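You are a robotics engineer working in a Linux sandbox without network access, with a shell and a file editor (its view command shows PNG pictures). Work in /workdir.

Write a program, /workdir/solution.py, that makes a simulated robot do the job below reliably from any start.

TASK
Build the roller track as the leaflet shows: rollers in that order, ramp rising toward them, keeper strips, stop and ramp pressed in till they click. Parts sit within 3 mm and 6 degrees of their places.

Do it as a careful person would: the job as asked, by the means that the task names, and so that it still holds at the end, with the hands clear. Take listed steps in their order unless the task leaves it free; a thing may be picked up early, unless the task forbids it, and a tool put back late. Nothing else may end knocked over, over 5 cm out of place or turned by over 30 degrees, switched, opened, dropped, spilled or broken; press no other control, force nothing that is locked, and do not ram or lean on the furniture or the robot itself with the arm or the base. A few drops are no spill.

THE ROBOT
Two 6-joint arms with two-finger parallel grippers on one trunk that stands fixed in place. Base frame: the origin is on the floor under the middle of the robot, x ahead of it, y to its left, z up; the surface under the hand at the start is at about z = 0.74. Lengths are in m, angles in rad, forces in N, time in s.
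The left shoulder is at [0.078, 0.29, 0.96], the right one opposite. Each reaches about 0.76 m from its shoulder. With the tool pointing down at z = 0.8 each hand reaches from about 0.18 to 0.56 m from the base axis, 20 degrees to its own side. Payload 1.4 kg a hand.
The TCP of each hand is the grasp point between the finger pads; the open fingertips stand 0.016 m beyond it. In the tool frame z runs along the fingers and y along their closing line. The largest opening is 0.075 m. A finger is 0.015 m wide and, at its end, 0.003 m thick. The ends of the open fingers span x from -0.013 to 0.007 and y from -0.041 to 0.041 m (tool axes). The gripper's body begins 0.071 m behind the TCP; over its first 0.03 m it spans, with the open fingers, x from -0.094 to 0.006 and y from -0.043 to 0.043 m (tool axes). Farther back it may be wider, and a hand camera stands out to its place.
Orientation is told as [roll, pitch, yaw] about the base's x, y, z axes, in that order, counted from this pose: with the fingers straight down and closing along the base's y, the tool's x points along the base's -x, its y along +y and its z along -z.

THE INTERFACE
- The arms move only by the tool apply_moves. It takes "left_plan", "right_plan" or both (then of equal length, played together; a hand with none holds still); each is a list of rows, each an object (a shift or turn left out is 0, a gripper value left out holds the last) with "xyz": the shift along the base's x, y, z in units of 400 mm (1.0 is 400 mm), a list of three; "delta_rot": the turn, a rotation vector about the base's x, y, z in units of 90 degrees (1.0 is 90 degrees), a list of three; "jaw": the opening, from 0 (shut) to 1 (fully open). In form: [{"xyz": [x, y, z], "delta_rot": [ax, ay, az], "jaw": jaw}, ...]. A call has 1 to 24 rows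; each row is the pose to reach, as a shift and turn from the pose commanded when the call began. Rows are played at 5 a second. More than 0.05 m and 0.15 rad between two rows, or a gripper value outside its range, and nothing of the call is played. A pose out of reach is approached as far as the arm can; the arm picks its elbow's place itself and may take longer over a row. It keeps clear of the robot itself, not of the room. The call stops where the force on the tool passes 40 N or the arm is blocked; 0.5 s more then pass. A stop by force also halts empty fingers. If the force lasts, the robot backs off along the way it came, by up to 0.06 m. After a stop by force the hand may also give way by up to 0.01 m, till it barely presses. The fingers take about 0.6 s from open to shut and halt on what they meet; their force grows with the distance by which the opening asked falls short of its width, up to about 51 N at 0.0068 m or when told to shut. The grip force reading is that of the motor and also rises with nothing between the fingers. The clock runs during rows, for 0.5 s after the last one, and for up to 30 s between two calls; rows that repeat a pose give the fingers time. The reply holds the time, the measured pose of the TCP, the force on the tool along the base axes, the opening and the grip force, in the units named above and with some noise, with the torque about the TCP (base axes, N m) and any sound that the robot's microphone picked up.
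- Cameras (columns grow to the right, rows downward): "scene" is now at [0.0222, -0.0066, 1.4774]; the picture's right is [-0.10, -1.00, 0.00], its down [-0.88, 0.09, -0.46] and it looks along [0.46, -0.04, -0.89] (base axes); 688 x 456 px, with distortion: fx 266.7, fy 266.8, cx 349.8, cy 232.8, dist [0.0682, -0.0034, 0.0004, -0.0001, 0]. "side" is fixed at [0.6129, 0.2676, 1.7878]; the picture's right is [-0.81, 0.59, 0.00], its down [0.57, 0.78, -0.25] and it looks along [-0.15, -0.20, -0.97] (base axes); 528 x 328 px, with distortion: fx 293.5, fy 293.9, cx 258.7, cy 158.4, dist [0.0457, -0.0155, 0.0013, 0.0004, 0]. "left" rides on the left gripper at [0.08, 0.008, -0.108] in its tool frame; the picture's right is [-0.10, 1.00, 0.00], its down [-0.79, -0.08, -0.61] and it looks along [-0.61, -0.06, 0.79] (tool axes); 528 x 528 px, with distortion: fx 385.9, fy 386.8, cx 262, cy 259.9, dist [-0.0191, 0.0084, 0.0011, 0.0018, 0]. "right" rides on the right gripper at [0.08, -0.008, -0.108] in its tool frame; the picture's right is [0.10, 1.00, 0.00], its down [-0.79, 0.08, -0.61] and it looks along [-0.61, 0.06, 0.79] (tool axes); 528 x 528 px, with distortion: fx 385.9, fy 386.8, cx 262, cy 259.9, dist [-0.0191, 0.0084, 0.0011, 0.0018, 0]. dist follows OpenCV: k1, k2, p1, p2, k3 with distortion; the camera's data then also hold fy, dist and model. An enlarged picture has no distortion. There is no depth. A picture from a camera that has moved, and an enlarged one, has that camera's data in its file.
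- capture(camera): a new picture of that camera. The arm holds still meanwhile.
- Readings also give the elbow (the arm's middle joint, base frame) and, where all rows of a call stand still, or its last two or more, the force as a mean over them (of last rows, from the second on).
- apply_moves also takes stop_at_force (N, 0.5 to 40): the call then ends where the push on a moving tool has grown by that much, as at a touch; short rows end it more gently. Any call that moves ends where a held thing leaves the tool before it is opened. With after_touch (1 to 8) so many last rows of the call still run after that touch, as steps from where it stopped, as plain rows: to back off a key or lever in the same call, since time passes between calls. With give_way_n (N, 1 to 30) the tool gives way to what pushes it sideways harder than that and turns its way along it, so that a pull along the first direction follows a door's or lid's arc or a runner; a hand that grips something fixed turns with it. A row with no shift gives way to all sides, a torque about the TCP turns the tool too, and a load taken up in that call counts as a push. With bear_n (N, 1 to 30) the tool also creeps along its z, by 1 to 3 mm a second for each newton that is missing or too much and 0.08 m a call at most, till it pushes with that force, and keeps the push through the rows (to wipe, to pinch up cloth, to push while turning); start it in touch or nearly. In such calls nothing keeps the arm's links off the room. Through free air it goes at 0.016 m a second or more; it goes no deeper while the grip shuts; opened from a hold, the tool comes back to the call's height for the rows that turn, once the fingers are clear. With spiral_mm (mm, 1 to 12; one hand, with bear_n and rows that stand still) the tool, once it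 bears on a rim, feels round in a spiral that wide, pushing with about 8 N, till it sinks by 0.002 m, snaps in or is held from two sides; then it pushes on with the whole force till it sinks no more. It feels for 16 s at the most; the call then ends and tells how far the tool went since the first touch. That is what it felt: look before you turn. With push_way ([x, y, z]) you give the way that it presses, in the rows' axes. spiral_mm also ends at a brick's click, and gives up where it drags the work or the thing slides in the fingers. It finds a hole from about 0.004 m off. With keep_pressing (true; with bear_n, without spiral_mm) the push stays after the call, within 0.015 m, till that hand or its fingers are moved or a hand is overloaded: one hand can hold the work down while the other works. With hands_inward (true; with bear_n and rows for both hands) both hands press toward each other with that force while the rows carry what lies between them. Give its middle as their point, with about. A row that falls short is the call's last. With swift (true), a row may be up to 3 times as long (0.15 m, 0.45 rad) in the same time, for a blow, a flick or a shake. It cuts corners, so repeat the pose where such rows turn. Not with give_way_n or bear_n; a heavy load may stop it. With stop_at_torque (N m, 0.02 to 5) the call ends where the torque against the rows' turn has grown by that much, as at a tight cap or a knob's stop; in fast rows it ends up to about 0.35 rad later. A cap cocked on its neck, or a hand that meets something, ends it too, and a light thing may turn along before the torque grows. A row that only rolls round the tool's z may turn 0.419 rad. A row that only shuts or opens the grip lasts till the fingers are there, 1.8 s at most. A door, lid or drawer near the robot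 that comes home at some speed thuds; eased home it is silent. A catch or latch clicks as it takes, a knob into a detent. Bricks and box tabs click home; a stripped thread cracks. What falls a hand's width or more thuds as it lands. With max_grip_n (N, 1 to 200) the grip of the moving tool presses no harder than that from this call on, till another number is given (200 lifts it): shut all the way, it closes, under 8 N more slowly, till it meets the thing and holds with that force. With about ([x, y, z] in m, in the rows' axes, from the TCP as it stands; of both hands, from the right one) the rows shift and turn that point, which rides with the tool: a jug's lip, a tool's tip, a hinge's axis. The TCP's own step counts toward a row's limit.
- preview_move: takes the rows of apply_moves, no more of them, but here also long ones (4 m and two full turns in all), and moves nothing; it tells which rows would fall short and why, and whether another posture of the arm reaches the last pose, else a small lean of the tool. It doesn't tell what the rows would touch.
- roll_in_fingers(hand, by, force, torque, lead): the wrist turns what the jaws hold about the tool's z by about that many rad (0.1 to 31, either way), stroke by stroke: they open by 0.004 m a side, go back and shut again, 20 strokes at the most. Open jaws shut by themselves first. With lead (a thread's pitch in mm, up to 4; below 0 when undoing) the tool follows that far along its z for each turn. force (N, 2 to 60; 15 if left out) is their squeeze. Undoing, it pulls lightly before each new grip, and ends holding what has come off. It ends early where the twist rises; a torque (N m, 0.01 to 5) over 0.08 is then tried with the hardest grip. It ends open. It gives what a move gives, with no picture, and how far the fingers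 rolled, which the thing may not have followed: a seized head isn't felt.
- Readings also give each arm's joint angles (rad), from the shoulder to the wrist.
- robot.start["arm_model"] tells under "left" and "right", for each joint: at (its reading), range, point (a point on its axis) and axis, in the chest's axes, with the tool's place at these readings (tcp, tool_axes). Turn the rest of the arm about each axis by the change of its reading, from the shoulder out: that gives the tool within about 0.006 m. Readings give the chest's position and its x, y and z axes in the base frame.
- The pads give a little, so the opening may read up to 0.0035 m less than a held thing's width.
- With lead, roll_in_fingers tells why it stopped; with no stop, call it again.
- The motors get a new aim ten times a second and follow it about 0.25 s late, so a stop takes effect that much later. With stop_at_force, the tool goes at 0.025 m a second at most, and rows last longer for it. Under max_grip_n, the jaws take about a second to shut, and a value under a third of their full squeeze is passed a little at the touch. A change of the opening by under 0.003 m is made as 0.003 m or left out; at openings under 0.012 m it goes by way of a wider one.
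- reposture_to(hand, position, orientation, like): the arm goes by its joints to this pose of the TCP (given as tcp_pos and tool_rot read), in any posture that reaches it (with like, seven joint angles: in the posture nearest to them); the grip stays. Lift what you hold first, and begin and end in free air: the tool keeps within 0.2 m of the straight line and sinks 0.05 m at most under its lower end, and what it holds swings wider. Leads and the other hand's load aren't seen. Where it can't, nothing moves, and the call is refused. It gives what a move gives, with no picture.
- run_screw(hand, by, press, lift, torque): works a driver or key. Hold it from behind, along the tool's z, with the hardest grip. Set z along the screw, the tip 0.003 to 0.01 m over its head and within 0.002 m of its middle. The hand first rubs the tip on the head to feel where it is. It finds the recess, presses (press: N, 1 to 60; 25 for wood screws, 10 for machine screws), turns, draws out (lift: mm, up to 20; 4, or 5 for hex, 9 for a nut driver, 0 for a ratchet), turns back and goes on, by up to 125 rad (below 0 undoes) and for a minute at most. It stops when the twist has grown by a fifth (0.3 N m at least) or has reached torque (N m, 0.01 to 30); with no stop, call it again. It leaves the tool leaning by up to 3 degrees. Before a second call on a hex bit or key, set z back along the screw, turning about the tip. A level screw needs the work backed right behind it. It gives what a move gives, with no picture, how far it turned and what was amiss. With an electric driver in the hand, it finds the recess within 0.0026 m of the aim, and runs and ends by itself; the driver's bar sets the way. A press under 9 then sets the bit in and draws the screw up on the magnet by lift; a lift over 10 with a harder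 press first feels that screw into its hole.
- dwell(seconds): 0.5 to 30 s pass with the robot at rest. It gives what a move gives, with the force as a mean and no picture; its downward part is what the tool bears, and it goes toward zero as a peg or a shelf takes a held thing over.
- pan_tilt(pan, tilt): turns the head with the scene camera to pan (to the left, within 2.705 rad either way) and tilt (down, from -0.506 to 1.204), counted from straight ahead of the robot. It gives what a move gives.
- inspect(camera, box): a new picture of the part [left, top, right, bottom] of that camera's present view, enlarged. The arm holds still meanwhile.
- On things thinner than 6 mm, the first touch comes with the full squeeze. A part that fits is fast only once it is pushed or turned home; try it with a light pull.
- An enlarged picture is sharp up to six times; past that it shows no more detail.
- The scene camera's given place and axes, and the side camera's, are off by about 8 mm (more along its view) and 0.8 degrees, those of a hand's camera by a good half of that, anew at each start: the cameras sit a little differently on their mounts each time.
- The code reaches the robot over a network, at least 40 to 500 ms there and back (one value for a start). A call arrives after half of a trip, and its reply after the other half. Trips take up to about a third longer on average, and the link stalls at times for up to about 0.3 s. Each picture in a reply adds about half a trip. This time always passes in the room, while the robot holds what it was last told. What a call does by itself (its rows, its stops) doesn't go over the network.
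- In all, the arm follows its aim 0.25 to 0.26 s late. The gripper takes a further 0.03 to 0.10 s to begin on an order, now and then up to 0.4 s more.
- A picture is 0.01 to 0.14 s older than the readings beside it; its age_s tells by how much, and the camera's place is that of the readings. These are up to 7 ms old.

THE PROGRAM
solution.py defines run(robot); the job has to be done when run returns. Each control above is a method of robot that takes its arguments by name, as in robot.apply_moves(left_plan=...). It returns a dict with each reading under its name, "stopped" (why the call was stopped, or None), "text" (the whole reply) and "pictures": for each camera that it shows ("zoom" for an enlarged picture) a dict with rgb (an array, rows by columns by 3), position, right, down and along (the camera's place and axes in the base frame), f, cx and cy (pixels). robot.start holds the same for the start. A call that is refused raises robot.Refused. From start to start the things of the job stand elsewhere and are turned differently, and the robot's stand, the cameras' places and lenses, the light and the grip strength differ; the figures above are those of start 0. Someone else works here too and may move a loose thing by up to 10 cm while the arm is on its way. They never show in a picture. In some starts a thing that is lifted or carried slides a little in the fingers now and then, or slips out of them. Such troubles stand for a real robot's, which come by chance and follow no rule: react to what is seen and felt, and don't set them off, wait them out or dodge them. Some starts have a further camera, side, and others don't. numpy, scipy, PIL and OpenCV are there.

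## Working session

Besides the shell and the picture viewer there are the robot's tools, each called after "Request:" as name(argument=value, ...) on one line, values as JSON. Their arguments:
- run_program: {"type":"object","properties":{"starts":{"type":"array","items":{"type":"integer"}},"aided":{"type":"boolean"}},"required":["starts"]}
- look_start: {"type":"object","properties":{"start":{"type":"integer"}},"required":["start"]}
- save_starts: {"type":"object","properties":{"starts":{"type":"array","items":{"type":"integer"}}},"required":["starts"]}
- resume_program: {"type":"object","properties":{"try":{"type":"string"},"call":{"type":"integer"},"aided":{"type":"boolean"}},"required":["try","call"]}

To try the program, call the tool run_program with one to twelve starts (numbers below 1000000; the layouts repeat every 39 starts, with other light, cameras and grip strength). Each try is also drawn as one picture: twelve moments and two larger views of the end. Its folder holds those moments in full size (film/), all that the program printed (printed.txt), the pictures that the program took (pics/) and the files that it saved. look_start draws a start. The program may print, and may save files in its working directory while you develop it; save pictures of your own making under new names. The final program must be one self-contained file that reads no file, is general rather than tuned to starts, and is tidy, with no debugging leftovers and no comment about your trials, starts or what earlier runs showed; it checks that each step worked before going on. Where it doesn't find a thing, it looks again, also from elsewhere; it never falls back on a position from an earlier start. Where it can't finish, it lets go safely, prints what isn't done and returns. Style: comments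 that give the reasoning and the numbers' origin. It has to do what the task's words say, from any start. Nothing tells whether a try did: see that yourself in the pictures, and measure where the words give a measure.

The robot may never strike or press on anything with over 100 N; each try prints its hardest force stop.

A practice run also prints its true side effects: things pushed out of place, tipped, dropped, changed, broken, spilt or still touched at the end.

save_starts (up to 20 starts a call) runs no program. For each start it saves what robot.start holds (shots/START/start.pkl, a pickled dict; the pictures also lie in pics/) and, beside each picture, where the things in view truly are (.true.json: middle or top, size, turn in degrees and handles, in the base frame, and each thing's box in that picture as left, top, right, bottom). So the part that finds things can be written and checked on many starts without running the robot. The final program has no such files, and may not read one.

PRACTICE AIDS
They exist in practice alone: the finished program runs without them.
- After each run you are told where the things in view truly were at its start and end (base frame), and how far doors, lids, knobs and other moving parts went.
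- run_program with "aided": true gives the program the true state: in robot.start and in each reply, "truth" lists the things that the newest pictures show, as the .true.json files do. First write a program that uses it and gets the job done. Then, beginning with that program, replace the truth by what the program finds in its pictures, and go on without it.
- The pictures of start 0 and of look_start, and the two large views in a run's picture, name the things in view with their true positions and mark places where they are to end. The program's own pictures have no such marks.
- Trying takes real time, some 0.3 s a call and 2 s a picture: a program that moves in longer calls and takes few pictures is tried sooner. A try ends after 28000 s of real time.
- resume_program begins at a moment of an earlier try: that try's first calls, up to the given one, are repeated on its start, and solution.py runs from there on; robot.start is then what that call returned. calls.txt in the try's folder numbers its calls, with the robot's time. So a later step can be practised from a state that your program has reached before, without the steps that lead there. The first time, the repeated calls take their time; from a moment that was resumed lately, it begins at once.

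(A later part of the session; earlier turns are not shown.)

```bash
cd /workdir && wc -l src/* && ls runs | tail -20
```

```text
   112 src/10_geom.py
    88 src/15_arm.py
   101 src/20_shape.py
   135 src/25_parts.py
   255 src/30_vision.py
   145 src/40_things.py
   289 src/45_survey.py
    93 src/50_terrain.py
   269 src/55_arm.py
    97 src/60_calibration.py
   112 src/62_grasps.py
   293 src/65_plan.py
   211 src/70_bench.py
   149 src/75_sight.py
   341 src/80_work.py
   150 src/90_job.py
  2840 total
030_start36
030_start7
030_start8
030_start9
031_start2
032_start2
033_start2
034_start22
035_start10
035_start11
035_start13
035_start14
035_start15
035_start17
035_start36
035_start4
035_start5
035_start6
035_start7
035_start9
```

```bash
cd /workdir && cat src/80_work.py
```

```text
# ---------------------------------------------------------------- taking, passing and putting parts

def clear_of(terrain, T, points):
    """The tool's pose straight above T in which these points of it are clear of everything."""
    return moved(T, UP * max(0.0, terrain.shortfall(apply(T, points))))


class Handler:
    def __init__(self, bench):
        self.bench, self.arms = bench, bench.arms
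        self.trying = None  # the arm at work, and the pose that it is to take

    def close_on(self, arm, part, grasps, i):
        arm.fingers(0.0)
        note(" gap %.1f of %.1f force %.0f" % (arm.gap * 1e3, grasps.width[i] * 1e3, arm.read("finger_force")))
        # The pads give by up to 3.5 mm.
        if not grasps.width[i] - 0.005 < arm.gap < grasps.span[i] + 0.003:
            raise Trouble(f"the fingers missed the {part.kind.name}")
        # The pads turn and centre the part; in their plane it stays where they found it.
        off = (inv(arm.T) @ part.T @ grasps.at[i])[:3, 3] * [1, 0, 1]
        arm.held, arm.width = part, grasps.width[i]
        arm.grip = arm.meant = shift(*off) @ inv(grasps.held[i])

    def check_hold(self, arm):
        sight = Sight(self.bench, arm)
        if arm.gap < arm.width - 0.005 or not sight.held():
            raise Trouble(f"the {arm.held.kind.name} slipped")
        return sight

    def look_over(self, plan, trust):
        """Brings a hand over the part and finds its exact pose; gives that arm and the best grasp.
        With trust, a part that is found in its seat needs neither."""
        bench, part, g = self.bench, plan.part, plan.grasps
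        for _ in range(3):
            cost, arm, i = plan.first_step()
            if arm is None:
                raise Trouble(f"no way to take the {part.kind.name}")
            T = part.T @ g.at[i]
            self.trying = arm, T
            note("pick", part.kind.name, arm.hand, "cost %.1f" % cost, np.round(part.middle, 3), describe(part.kind, i))
            bench.park(bench.other(arm))
            hover = moved(clear_of(bench.terrain(), T, hand_points(FULL_GAP)), 0.012 * UP)
            # Wide open fingers hide least of the part, but near the robot's body there is no room for them.
            gap = FULL_GAP if arm.leeway(hover) > 0.1 else min(g.span[i] + SPARE, FULL_GAP)
            arm.travel(moved(hover, RUN_UP * UP), bench.terrain(), jaw=gap)
            arm.settle(hover, tries=1)
            sight = Sight(bench, arm)
            if trust and norm(apply(bench.channel.T @ plan.seat, part.kind.middle) - part.middle) < 0.02:
                if sight.channel(plan.seat) is not None and sight.sits(part, plan.seat):
                    return None, None
            if not sight.loose(part):
                raise Trouble(f"the {part.kind.name} is not where it was")
            far, turn = apart(T, part.T @ g.at[i])
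            if far < 0.007 and turn < 8 * DEG:
                return arm, i
        raise Trouble(f"the pictures of the {part.kind.name} disagree")

    def pick(self, arm, part, g, i):
        # Where there is room the fingers open wider, since one that comes down on a part's edge tips it.
        T, spans = part.T @ g.at[i], g.span[i] + np.arange(0, 0.013, 0.004)
        costs = np.maximum.accumulate(hand_costs(arm, self.bench.terrain(part), np.array([T] * len(spans)), spans))
        gap = min(spans[np.argmin(costs - 100 * spans)] + SPARE, FULL_GAP)
        start = clear_of(self.bench.terrain(), T, hand_points(gap))
        arm.fingers(gap)
        arm.settle(start)
        # A lying strip's edges are 4 and 5 mm high; only a touch gets the fingertips surely that low.
        arm.glide(start, moved(T, -0.008 * UP) if part.kind is KEEPER and abs(part.T[2, 2]) < 0.5 else T)
        note(" down", np.round((arm.T - T)[:3, 3] * 1e3, 1), arm.read("ft_force"), "open %.0f" % (gap * 1e3))
        if (arm.T - T)[2, 3] > 0.0055:
            raise Trouble(f"the fingers met something beside the {part.kind.name}")
        self.close_on(arm, part, g, i)
        arm.nudge(0.05 * UP, 6)
        self.check_hold(arm)

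    def drag(self, part):
        """Pulls a part that no hand can take, with the shut fingertips pressed on it."""
        bench = self.bench
        arm, T, pull, end = Dragging(bench, part).best()
        self.trying = arm, T
        note("drag", part.kind.name, arm.hand, np.round(T[:3, 3], 3), np.round(T[:3, 2], 2), np.round(pull, 3))
        bench.park(bench.other(arm))
        above = moved(clear_of(bench.terrain(), T, hand_points(0)), 0.005 * UP)
        arm.travel(moved(above, RUN_UP * UP), bench.terrain(), jaw=0.0)
        arm.settle(above, tries=2)
        was = part.T
        if not Sight(bench, arm).loose(part):
            raise Trouble(f"the {part.kind.name} is not where it was")
        T = moved(T, apply(part.T @ inv(was), T[:3, 3]) - T[:3, 3])
        # An aim 14 mm too low presses with about 4 N; the hand then trails its aim by 7 mm.
        pressed = moved(T, -0.014 * UP)
        done = moved(pressed, pull + 0.007 * unit(pull))
        arm.glide(above, pressed)
        arm.glide(pressed, done, 0.004)
        arm.glide(done, moved(T, pull + 0.04 * UP))
        part.T, part.trail = end, part.trail + [was]
        bench.review()

    def hand_over(self, giver, T, grasps, i):
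        bench, part, taker = self.bench, giver.held, self.bench.other(giver)
        note("to", taker.hand, describe(part.kind, i))
        bench.park(taker)
        self.trying = giver, T @ inv(giver.grip)
        giver.travel(T @ inv(giver.grip), bench.terrain())
        giver.settle(T @ inv(giver.grip), tries=1)
        self.check_hold(giver)
        at, gap = part.T @ grasps.at[i], min(grasps.width[i] + 3 * SPARE, FULL_GAP)
        back = -at[:3, 2]
        self.trying = taker, at
        taker.travel(moved(at, STAND_OFF * back), bench.terrain_with(giver), jaw=gap)
        taker.retreat = back
        taker.settle(moved(at, 0.04 * back), back=back, tries=1)
        self.check_hold(giver)
        if not Sight(bench, taker).offered(part):
            raise Trouble(f"the {part.kind.name} doesn't show to the other hand")
        at = part.T @ grasps.at[i]
        start = moved(at, 0.022 * back)
        taker.settle(start, back=back)
        taker.glide(start, at)
        note(" in", np.round((taker.T - at)[:3, 3] * 1e3, 1))
        self.close_on(taker, part, grasps, i)
        taker.retreat = None
        giver.fingers(min(giver.width + 2 * SPARE, FULL_GAP))
        giver.held = None
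        giver.nudge(-(STAND_OFF + 0.01) * giver.T[:3, 2], 6)
        bench.park(giver)
        self.check_hold(taker)
        return taker

    def line_up(self, arm, goal, seat):
        """Holds the part just above its goal and gives that goal as a picture shows it, with the part."""
        for _ in range(3):
            T = goal @ inv(arm.grip)
            self.trying = arm, T
            points = np.vstack([hand_points(arm.gap), apply(arm.grip, arm.held.kind.skin)])
            above = clear_of(self.bench.terrain(), T, points)
            if apart(arm.T, above)[0] > 0.05:
                arm.travel(moved(above, RUN_UP * UP), self.bench.terrain())
            arm.settle(above, tries=2)
            sight = self.check_hold(arm)
            if seat is not None:
                goal = sight.channel(seat)
                if goal is None:
                    raise Trouble("the channel is not where it was")
            far, turn = apart(T, goal @ inv(arm.grip))
            if far < 0.003 and turn < 2 * DEG:
                break
        return goal, (above - T)[2, 3]

    def let_go(self, arm, spare=SPARE):
        part = arm.held
        part.T = arm.T @ arm.grip
        arm.fingers(arm.width + spare)
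        arm.held = None
        arm.nudge(0.04 * UP, 6)

    def sink(self, arm, T, rim, deep, lift, rubs=()):
        """Lowers the part toward T in short stages, and tells whether it got deep enough. The fits leave 0.4 mm
        a side, and the hand lands that far off by chance; so a part that comes down on a rim is rubbed round on it."""
        level, rubs = rim - 0.006, list(rubs)
        arm.approach(moved(T, level * UP), run=lift + 0.012 - level)
        if norm((arm.T - T)[:2, 3]) > 0.0025:  # the approach went astray
            rubs, level = [], -1.0
        while True:
            high = (arm.T - T)[2, 3]
            note("   sink %.0f" % (level * 1e3), np.round((arm.T - T)[:3, 3] * 1e3, 1), arm.read("ft_force"))
            if high < 0.0025 or -0.01 < level <= 0 and high < deep:
                return True
            # Friction alone leaves the hand up to 4 mm short of its aim.
            if high - level < 0.007 and level > -0.005:
                level, was = max(level - 0.007, -0.005), level
                arm.glide(moved(T, was * UP), moved(T, level * UP), 0.004)
            elif rubs:
                level, radius = max(high - 0.007, -0.005), rubs.pop(0)
                turns = np.linspace(0, 1, 19)
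                arm.trace([moved(T, rot_z(3 * np.pi * t) @ [radius * min(1, 6 * t, 6 - 6 * t), 0, level]) for t in turns])
                note("   rub %.1f" % (radius * 1e3))
            else:
                arm.learn(moved(T, high * UP))
                arm.glide(moved(T, (high - 0.007) * UP), moved(T, lift * UP))
                return False

    def slot_in(self, arm, channel, seat):
        """A strip fits between its groove's end blocks more closely than a picture can place it. So it goes in
        slanting, inner end first: down along the wall's outside, then on against the middle block, then level."""
        along, out = np.sign(seat[:2, 3])

        def at(back, beside, high, slant=5):
            """The tool's pose with the strip that far off its seat (mm, degrees)."""
            off = pose(rot_y(-along * slant * DEG), np.array([along * back, out * beside, high]) * MM)
            return channel @ shift(*seat[:3, 3]) @ off @ pose(seat[:3, :3]) @ inv(arm.grip)

        def off_by(T):
            return (arm.T - T)[:3, 3] @ channel[:3, :3] * [along, out, 1] / MM

        # The lower end passes the wall's top 4 mm outside of it, and lies against it before it meets the lip.
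        top, leaning, low = at(10, 4.5, 42), at(10, -2.5, 20), at(10, -2.5, 11)
        arm.approach(leaning, unit((top - leaning)[:3, 3]), 0.035)
        note("   wall", np.round(off_by(leaning), 1), arm.read("ft_force"))
        if off_by(leaning)[2] < 5:
            arm.glide(leaning, low, 0.003)
        note("   low", np.round(off_by(low), 1), arm.read("ft_force"))
        if off_by(low)[2] > 5:
            arm.glide(arm.T, at(10, 4.5, 50))
            return False
        for back in range(5, -16, -4):
            low, was = at(back, -1, 11), low
            arm.glide(was, low, 0.002)
            note("   slide", back, np.round(off_by(low), 1), arm.read("ft_force"))
            if off_by(low)[0] > 4.5:
                break
        end = back + off_by(low)[0]
        down = at(end - 3, -1, -1, 0)
        arm.glide(low, down, 0.003)
        note("   level", np.round(off_by(down), 1), arm.read("ft_force"))
        arm.glide(down, at(end, 0, 2, 0))
        return True

    def insert(self, arm, seat):
        part, fit = arm.held, FITS[arm.held.shape]
        aim = moved(seat, fit.drop * UP)
        for attempt in range(6):
            goal, lift = self.line_up(arm, self.bench.channel.T @ aim, aim)
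            if part.kind is KEEPER:
                done = self.slot_in(arm, goal @ inv(aim), seat)
            else:
                done = self.sink(arm, goal @ inv(arm.grip), fit.rim - fit.drop, fit.deep - fit.drop, lift, (0.0015, 0.003, 0.004))
            if done:
                break
        else:
            raise Trouble(f"the {part.kind.name} doesn't go in")
        note("inserted", attempt)
        self.let_go(arm, SPARE * 0.6)
        part.T = self.bench.channel.T @ (shift(*seat[:3, 3]) if part.kind.round else seat)
        arm.fingers(max(arm.gap, 0.04))
        sight = Sight(self.bench, arm)
        sight.channel(seat)
        if not sight.sits(part, seat):
            sight.loose(part)
            raise Trouble(f"the {part.kind.name} is not in its seat")

    def set_down(self, arm, goal):
        goal, lift = self.line_up(arm, goal, None)
        self.sink(arm, goal @ inv(arm.grip), 0.006, 0.0, lift)
        self.let_go(arm)

    def put_away(self, arm):
        """Sets what the hand holds on the mat, however it is held."""
        terrain = self.bench.terrain()
        points = np.vstack([hand_points(arm.gap)[::4], apply(arm.grip, arm.held.kind.skin[::5])])
        tools = np.array([pose(R, (x, y, TABLE - (points @ R[2]).min())) for yaw in range(0, 360, 45)
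                          for R in [tool_turn(yaw)] for x in np.arange(0.24, 0.58, 0.03) for y in np.arange(-0.6, 0.6, 0.03)])
        P = carried(tools, points)
        blocked = (terrain.room(P) < len(MARGINS)) | ~self.bench.mat[cell(P)] & (P[..., 2] < TABLE + 0.04)
        costs = reach_costs(arm, tools, arm.gap + SPARE) + blocked.sum(1) + 10 * np.abs(tools[:, 0, 3] - 0.35)
        T = tools[costs.argmin()]
        note("put away", arm.held.kind.name, np.round(T[:3, 3], 3), "%.1f" % costs.min())
        arm.travel(moved(T, 0.04 * UP), terrain)
        arm.approach(moved(T, 0.015 * UP))
        arm.glide(moved(T, 0.015 * UP), T, 0.004, may_stop=True)
        self.let_go(arm)

    def press(self, part, along, limit):
        """Presses on a part, `along` off its middle, with the shut fingertips till it snaps or the force
        reads the limit. Tells whether it snapped, and how far above its seat the first touch came."""
        bench, terrain, top = self.bench, self.bench.terrain(part), np.array([along, 0, FITS[part.shape].top])
        spot = apply(part.T, top)
        tools = [fingertips_on(arm, spot, (0, 8, 16, 24, -12, -24)) for arm in self.arms]
        costs = np.array([goal_costs(arm, terrain, T, np.zeros(len(T))) for arm, T in zip(self.arms, tools)])
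        k, i = np.unravel_index(costs.argmin(), costs.shape)
        arm, T = self.trying = self.arms[k], tools[k][i]
        note("press", part.kind.name, arm.hand, "%.1f" % costs.min(), np.round(T[:3, 2], 2))
        bench.park(bench.other(arm))
        arm.travel(moved(T, (0.016 + RUN_UP) * UP), bench.terrain(), jaw=0.0)
        arm.settle(moved(T, 0.016 * UP), tries=1)
        seat = Sight(bench, arm).channel(part.seat)
        if seat is None:
            raise Trouble("the channel is not where it was")
        T = moved(T, apply(seat, top) - spot)
        above = moved(T, 0.016 * UP)
        arm.settle(above)
        snaps = bench.link.snaps
        arm.glide(above, moved(T, -0.007 * UP), 0.004)
        q, touch = arm.q, arm.T
        high = (touch - T)[2, 3]
        note("   touch", np.round((touch - T)[:3, 3] * 1e3, 1), arm.read("ft_force"))
        # The strips lie near the channel's edge, so the push leans 6 degrees toward its middle, lest it tip.
        way = bench.channel.T[:3, :3] @ unit([0, -0.1 * np.sign(part.seat[1, 3]), -1])
        push, force = 4.0, 0.0
        while -0.005 < high < 0.008 and bench.link.snaps == snaps and force < limit and push < 50 and not arm.adrift:
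            push, was = push + np.clip((limit + 1 - force) / 2, 1.5, 7), push
            arm.bear(q, np.outer(np.linspace(was, push, 3)[1:], way))
            force = norm(arm.read("ft_force"))
            note("   press %.0f" % push, np.round((arm.T - T)[:3, 3] * 1e3, 1), arm.read("ft_force"))
        # The arm eases off slowly: the channel is light, and a hand that springs back drags it along.
        if not arm.adrift:
            arm.bear(q, np.outer(np.linspace(push, 0, 6)[1:], way))
        arm.glide(touch, moved(above, 0.02 * UP))
        return bench.link.snaps > snaps, high

    def move(self, plan, trust):
        """Takes a part a stage toward its seat, and tells whether it is there."""
        bench, part = self.bench, plan.part
        arm = next((arm for arm in self.arms if arm.held is part), None)
        if arm is None:
            arm, i = self.look_over(plan, trust)
            if arm is None:
                return True
            self.pick(arm, part, plan.grasps, i)
        for _ in range(4):
            what, T, i = plan.next_stop(arm)
            if what is None:
                break
            if what == "air":
                arm = self.hand_over(arm, T, plan.grasps, i)
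                continue
            if what == "goal" or part.kind.round:
                self.insert(arm, moved(inv(bench.channel.T) @ T, -FITS[part.shape].drop * UP))
            else:
                self.set_down(arm, T)
            return what == "goal"
        self.put_away(arm)
        raise Trouble(f"no way on for the {part.kind.name}")

    def get_clear(self):
        """After a trouble: the hands go up and away, and keep only what they still surely hold."""
        if self.trying:
            self.trying[0].shunned.append(self.trying[1])
        for arm in sorted(self.arms, key=lambda arm: arm.retreat is None):
            if arm.held and arm.gap < arm.width - 0.005:
                arm.held = None
            if arm.retreat is not None:
                arm.held, back, arm.retreat = None, arm.retreat, None
                arm.fingers(FULL_GAP)
                arm.nudge(0.1 * back, 6, may_stop=True)
                self.bench.park(arm)
            elif arm.T[2, 3] < TABLE + 0.1:
                if not arm.held:
                    arm.fingers(arm.gap + SPARE, may_stop=True)
                arm.nudge(0.05 * UP, 6, may_stop=True)
```

```bash
cd /workdir && cat src/90_job.py src/70_bench.py
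```

```text
# ---------------------------------------------------------------- the job

MOST_STAGES, MOST_TROUBLES = 80, 30  # a smooth job takes about 20 stages
SETBACKS = (Trouble, ValueError, IndexError, cv2.error)  # an odd picture may also upset a computation


class Job:
    def __init__(self, robot):
        self.bench = Bench(robot)
        self.handler = Handler(self.bench)
        self.doubted = []  # seats in which a part would not go home
        self.jolted = []  # parts that were home when one was heard to pop out
        self.failures = {}  # by part

    def undone(self, places=PLACES):
        sitting = [self.bench.sitting(seat) for _, seat in places]
        return [place for place, part in zip(places, sitting) if not (part and (part.fast or part.kind.round))]

    def prepare(self):
        """The fixtures are the yardstick for the arms, so none may move while they are measured."""
        for _ in range(3):
            self.bench.survey()
            if self.bench.calibrate() and not self.bench.review():
                return
        raise Trouble("the hands' cameras don't make out the bench")

    def choices(self, places):
        """Shares the parts out among the places; gives the pairs of part and seat in the order to try them."""
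        bench, ranked = self.bench, []
        for kind in dict.fromkeys(kind for kind, _ in places):
            # A seated roller may have to move on, to free the only notch that another one can be brought to.
            parts = [p for p in bench.parts if p.kind is kind and (p.seat is None or kind.round)]
            seats = [seat for k, seat in places if k is kind and (kind.round or not bench.sitting(seat))]
            if not parts or not seats:
                continue
            costs = rough_costs(bench, kind, parts, seats)
            costs += 5 * (costs > 0) * np.array([[p.seat is not None] for p in parts])
            for i, j in zip(*linear_sum_assignment(costs)):
                part, seat, cost = parts[i], seats[j], costs[i, j]
                others = [p for p in bench.parts if p is not part and p in bench.things]
                if bench.sitting(seat) is part:
                    continue
                # Rollers that need a free notch on their way go first. Of the strips, the standing ones
                # are in the way of the others, and so is one that lies on another.
                rank = -cost if kind.round else cost - 30 * part.T[2, 2] - 1000 * (part.middle[2] - TABLE)
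                rank += 20 * self.failures.get(part, 0) - 500 * (cost == 0) - 1000 * (part not in bench.things)
                place = apply(bench.channel.T @ seat, kind.middle)
                ranked.append((rank + 200 * any(norm(p.middle - place) < 0.02 for p in others), part, seat))
        if not ranked:
            raise Trouble("a part is missing")
        return [choice[1:] for choice in sorted(ranked, key=lambda choice: choice[0])]

    def press_home(self, part):
        """One that doesn't snap is pressed harder and at other spots. If it lies low and still stays
        silent, it was home before."""
        spots = (0, 0.052, -0.052) if part.kind is KEEPER else (0, 0)
        heights = []
        for along, limit in zip(spots, (33, 37, 37)):
            part.fast, high = self.handler.press(part, along, limit)
            heights.append(high)
            note("pressed", part.fast, "%.1f" % (high * 1e3), truth(part.kind.name.split()[-1], part.middle))
            if part.fast:
                return
        part.fast = np.abs(heights).max() < 0.004 and (part in self.jolted or any(seat is part.seat for seat in self.doubted))
        if not part.fast:
            self.doubted.append(part.seat)
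            part.seat = None
            raise Trouble(f"the {part.kind.name} doesn't click")

    def stage(self, places):
        """One stage of work on these places."""
        bench = self.bench
        for arm in bench.arms:
            if arm.held and (self.failures.get(arm.held, 0) % 3 == 2 or all(arm.held.kind is not kind for kind, _ in places)):
                self.handler.put_away(arm)
                bench.review()
        for _, seat in self.undone(places):
            if bench.sitting(seat) and not any(arm.held for arm in bench.arms):
                return self.press_home(bench.sitting(seat))
        choices = self.choices(places)
        plans = (Plan(bench, part, seat) for part, seat in choices)
        plan = next((plan for plan in plans if plan.part not in bench.things or plan.first_step()[1]), None)
        part, seat = (plan.part, plan.seat) if plan else choices[0]
        part.seat, snaps = None, bench.link.snaps
        try:
            if plan is None:
                return self.handler.drag(part)
            there = self.handler.move(plan, all(seat is not other for other in self.doubted))
        except Trouble:
            self.failures[part] = self.failures.get(part, 0) + 1
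            raise
        if there:
            part.seat, part.fast = seat, bench.link.snaps > snaps and not part.kind.round
            bench.move_channel(bench.channel.T)
            note("SEATED", part.kind.name, "t %.0f" % bench.link.last["time_s"], truth(part.kind.name.split()[-1], part.middle), truth("channel"))

    def work(self):
        troubles, upset = 0, False
        for _ in range(MOST_STAGES):
            try:
                if upset:
                    self.handler.get_clear()
                    self.bench.review()
                    upset = False
                if self.bench.link.popped:
                    self.jolted += [part for part in self.bench.seated if part.fast]
                    for part in self.jolted:
                        part.fast = False
                    self.bench.link.popped = False
                    self.bench.review()
                places = next((step for step in STEPS if self.undone(step)), None)
                if places is None:
                    return
                self.handler.trying = None
                self.stage(places)
                if not self.undone(places):  # a look at the whole before the next step
                    self.bench.review()
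                    checkpoint(self.bench, "step%d" % [s is places for s in STEPS].index(True))
            except SETBACKS as trouble:
                note("TROUBLE", trouble if isinstance(trouble, Trouble) else traceback.format_exc())
                troubles, upset = troubles + 1, True
                if troubles > MOST_TROUBLES:
                    raise

    def leave(self):
        """Hands empty and clear of the work."""
        with suppress(Trouble):
            if any(arm.held or arm.T[2, 3] < TABLE + 0.1 for arm in self.bench.arms):
                self.handler.get_clear()
        for arm in self.bench.arms:
            with suppress(Trouble):
                if arm.held:
                    self.handler.put_away(arm)
                self.bench.park(arm)


def run(robot):
    job = Job(robot)
    try:
        job.prepare()
        checkpoint(job.bench, "cal")
        job.work()
    except SETBACKS as trouble:
        print("Gave up:", trouble)
    finally:
        job.leave()
    undone = job.undone()
    print("Not done: " + ", ".join(kind.name for kind, _ in undone) if undone else "The roller track is built.")


# ---------------------------------------------------------------- the bench as the robot knows it

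# In the order of the search: strips may lie on other things, and the dark ramp is what is left over.
PARTS = sorted((kind for kind, _ in PLACES), key=lambda kind: kind is not KEEPER)


def tool_turn(yaw, out=0.0, lean=0.0):
    """Tool orientation by its yaw, its tilt away from the camera's side and its lean, in degrees."""
    return rot_z(yaw * DEG) @ rot_y(-out * DEG) @ rot_x(lean * DEG) @ DOWN


class Bench:
    def __init__(self, robot):
        self.link = Link(robot)
        self.arms = [Arm(self.link, hand) for hand in HANDS]
        self.tall = np.zeros(GRID, np.float32)
        self.fixtures, self.parts = [], []
        self.eye = self.area = self.mat = None  # the scene camera's pose; the free mat in its view and on the grid

    @property
    def things(self):
        """All that lies on the bench."""
        return self.fixtures + [p for p in self.parts if all(p is not arm.held for arm in self.arms)]

    @property
    def channel(self):
        return self.fixtures[0]

    @property
    def seated(self):
        return [p for p in self.parts if p.seat is not None]

    @property
    def assembly(self):
        """The channel's shape with the parts that sit in it; they hide most of its own edges."""
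        return compound([Thing(TRACK, np.eye(4))] + [Thing(p.kind, p.seat) for p in self.seated])

    def sitting(self, seat):
        return next((p for p in self.seated if apart(p.seat, seat)[0] < 0.01), None)

    def missing(self, parts):
        kinds = list(PARTS)
        for part in parts:
            kinds.remove(part.kind)
        return kinds

    def move_channel(self, T):
        self.channel.T = T
        for part in self.seated:
            part.T = T @ part.seat

    def other(self, arm):
        return self.arms[1 - self.arms.index(arm)]

    def terrain(self, *without):
        return Terrain(self.tall, [t for t in self.things if t not in without])

    def terrain_with(self, arm):
        """The terrain for the other hand, when this one holds a part in the middle."""
        hand = Thing(TRACK, arm.T)
        hand.shape = make_gripper(arm.gap)
        return Terrain(self.tall, self.things + [hand, arm.held])

    def resting_places(self, part, terrain):
        """Where a part can be set down on its way: a roller in a free notch, others on free mat."""
        others = [t for t in self.things if t is not part]
        if part.kind.round:
            return [T @ twin for T in cradles([self.channel]) for twin in SPINS
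                    if all(norm(t.middle - T[:3, 3]) > 0.03 for t in others if t.kind.round)]
        if part.kind is KEEPER:
            return []
        free = (terrain.maps[..., 0] < TABLE) & self.mat
        room = cv2.distanceTransform(free.astype(np.uint8), cv2.DIST_L2, 3)
        rows, cols = np.indices(GRID)
        places = []
        for x, y in ((0.33, 0.45), (0.33, 0.2), (0.3, 0), (0.33, -0.2), (0.33, -0.45)):
            r, c = cell(np.array([x, y]))
            merit = np.minimum(room, 70) - 0.25 * np.hypot(rows - r, cols - c)
            r, c = np.unravel_index(merit.argmax(), GRID)
            if room[r, c] > 40:
                places += [pose(rot_z(yaw), [VIEW_X[1] - r * MM, VIEW_Y[1] - c * MM, TABLE]) @ rest
                           for yaw in np.arange(0, 360, 45) * DEG for rest in part.kind.rests[:2]]
        return places

    def park(self, arm):
        """Out of the scene camera's view and of the other arm's way."""
        side = SIDE[arm.hand]
        goal = pose(tool_turn(45 * side), [0.2, 0.52 * side, 1.0])
        if apart(arm.T, goal)[0] > 0.03:
            arm.travel(goal, self.terrain(), 0.03)
        if arm.adrift and not arm.held:
            with suppress(Trouble):  # the next approach finds the aim too, only less well
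                arm.regain_aim()

    def overview(self):
        """The bench from above: the scene camera's whole view, and seven enlarged parts of it."""
        for arm in self.arms:
            self.park(arm)
        whole = self.link.picture("scene")
        pictures = [whole]
        half = 0.31 * whole.f[0] * np.array([1, whole.size[1] / whole.size[0]])
        for x, y in [(0.29, y) for y in (0.47, 0.16, -0.16, -0.47)] + [(0.63, y) for y in (0.38, 0, -0.38)]:
            u = np.clip(whole.pixels(np.array([x, y, TABLE])), half + 1, whole.size - half - 1)
            pictures.append(self.link.enlarged("scene", np.r_[u - half, u + half]))
        return top_view(pictures)

    def survey(self):
        """The first look. The head stays as it is afterward, so that all overviews agree."""
        for tilt in (1.0, 0.88, 1.12):
            self.link.call("pan_tilt", pan=0.0, tilt=tilt)
            view = self.overview()
            self.area, cards = bench_area(view)
            self.fixtures = find_fixtures(view, self.area)
            note("survey", np.round([t.score for t in self.fixtures], 2))
            if len(self.fixtures) == 5:
                break
        if not self.fixtures or self.channel.kind is not TRACK:
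            raise Trouble("the channel isn't to be seen")
        self.eye, self.mat = view.at, on_grid(view, self.area) > 0
        self.parts = find_parts(view, self.area, PARTS, self.fixtures)
        note(" parts", [(p.kind.name[:3], round(float(p.score), 2)) for p in self.parts])
        keep("view", view, items=[(t.kind.name, t.T) for t in self.things])
        self.tall = tall_things(view, self.area, cards, self.things)

    def has_left(self, part, view):
        """Whether a seated part is seen to be gone. It may be hidden, and under a strip a roller can't get out."""
        if any(p.fast and (p is part or p.kind is KEEPER and abs(p.seat[0, 3] - part.seat[0, 3]) < 0.1) for p in self.seated):
            return False
        hiders = hiders_in(view, [p for p in self.parts if p in self.things and p.seat is None], 3 * MM)
        return painted(view, part.kind, inv(view.at) @ part.T, hiders)[1] > 0.6 and find_as_before(view, part, self.things) < 0.15

    def review(self, search=True):
        """Finds channel and parts anew, and checks the seated ones. Tells whether the channel had moved."""
        view = self.overview()
        view.at = self.eye
        cards = bench_area(view)[1]
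        T = find_channel_again(view, self.area, self.assembly, self.channel.T, self.fixtures[1:])
        if T is None:
            raise Trouble("the channel isn't to be seen")
        shifted = apart(T, self.channel.T)[0] > 0.003 or apart(T, self.channel.T)[1] > 0.8 * DEG
        if shifted:
            self.move_channel(T)
        sure = self.seated + [arm.held for arm in self.arms if arm.held]
        loose = [p for p in self.parts if p not in sure]
        self.parts = sure + find_parts(view, self.area, self.missing(sure), self.fixtures + self.seated, loose)
        gone = [part for part in self.seated if self.has_left(part, view)]
        self.parts = [part for part in self.parts if part not in gone]
        self.parts += find_parts(view, self.area, [part.kind for part in gone], self.things)
        note(" review", [(p.kind.name[:3] + "*" * (p.seat is not None) + "+" * (p not in loose + sure), round(float(p.score), 2)) for p in self.parts])
        keep("view", view, items=[(t.kind.name, t.T) for t in self.things])
        self.tall = tall_things(view, self.area, cards, self.things)
        if search and self.missing(self.parts):
            self.search()
            self.tall = tall_things(view, self.area, cards, self.things)
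        return shifted

    def search(self):
        """Looks for the missing parts from near by, with the hands' cameras."""
        for arm in self.arms:
            for x, y, out in [(x, y, out) for x, out in ((0.26, 0), (0.42, 0), (0.6, 20)) for y in (0.45, 0.15)]:
                T = view_pose(arm, tool_turn(0, out), np.array([x, y * SIDE[arm.hand], TABLE]), 0.37, (262, 110))
                if arm.held or not self.missing(self.parts) or arm.leeway(T) < 0.08:
                    continue
                arm.travel(T, self.terrain(), 0.03)
                view = top_view([arm.look(rows=200)])  # the fingers show below that row
                area = self.area & cv2.erode(view.rgb.any(2).astype(np.uint8), disc(9))
                found = find_parts(view, area, self.missing(self.parts), self.things)
                note(" search", arm.hand, x, y, [(p.kind.name[:3], round(float(p.score), 2)) for p in found])
                keep("search", view, items=[(t.kind.name, t.T) for t in found])
                self.parts += [p for p in found if p.score > 0.35]
            self.park(arm)

    def sight_poses(self, arm, terrain):
        """Views of the fixtures, with the wrist in all the ways that the work will need. Where one is out of
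        reach, the nearest other point of a fixture takes its place."""
        side, hand = SIDE[arm.hand], hand_points(FULL_GAP)[::3]
        ends = [apply(self.channel.T, [x, 0, 0.02]) for x in (-0.15, 0.15)]
        end, middle = max(ends, key=lambda p: p[1] * side), self.channel.middle
        rack, holder = [max((t.middle for t in self.fixtures if t.kind is kind), key=lambda p: p[1] * side, default=end)
                        for kind in (ROLLER_RACK, STRIP_HOLDER)]
        points = [apply(t.T, t.kind.middle + k * t.shape.hull.max(0) * X) for t in self.fixtures for k in (0, -0.4, 0.4, -0.8, 0.8)]
        for wanted, yaw, out, lean, distance in (
                (end, -20, 0, 0, 0.36), (end, 0, 20, 0, 0.27), (end, 40, 0, -15, 0.28), (rack, 80, 0, 0, 0.27),
                (rack, 0, -10, 15, 0.28), (end, -50, -15, 0, 0.29), (end, -90, 0, 0, 0.25), (holder, -90, 0, 25, 0.26),
                (middle, -80, 25, 10, 0.26), (middle, -40, 10, -20, 0.27), (middle, -10, 30, 0, 0.25),
                (end, 0, -10, 0, 0.25)):
            for point in [wanted] + sorted(points, key=lambda p: norm(p - wanted)):
                T = view_pose(arm, tool_turn(yaw * side, out, lean * side), point, distance)
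                T = moved(T, UP * max(0.0, terrain.shortfall(apply(T, hand)) + 0.055))
                if arm.leeway(T) > 0.1:
                    yield T
                    break

    def calibrate(self):
        """Tells whether both hands saw enough."""
        calibration = Calibration(self.arms, self.fixtures)
        terrain, seen = self.terrain(), []
        for arm in self.arms:
            for gap in (0.02, FULL_GAP):
                arm.fingers(gap)
                calibration.see_fingers(arm)
            seen.append(0)
            for T in self.sight_poses(arm, terrain):
                with suppress(Trouble):  # one view less does no harm
                    arm.travel(T, terrain, 0.055)
                    arm.settle(T, tries=1)
                    seen[-1] += calibration.see_fixtures(arm, self.parts) > 0
            self.park(arm)
        return min(seen) >= 6
```

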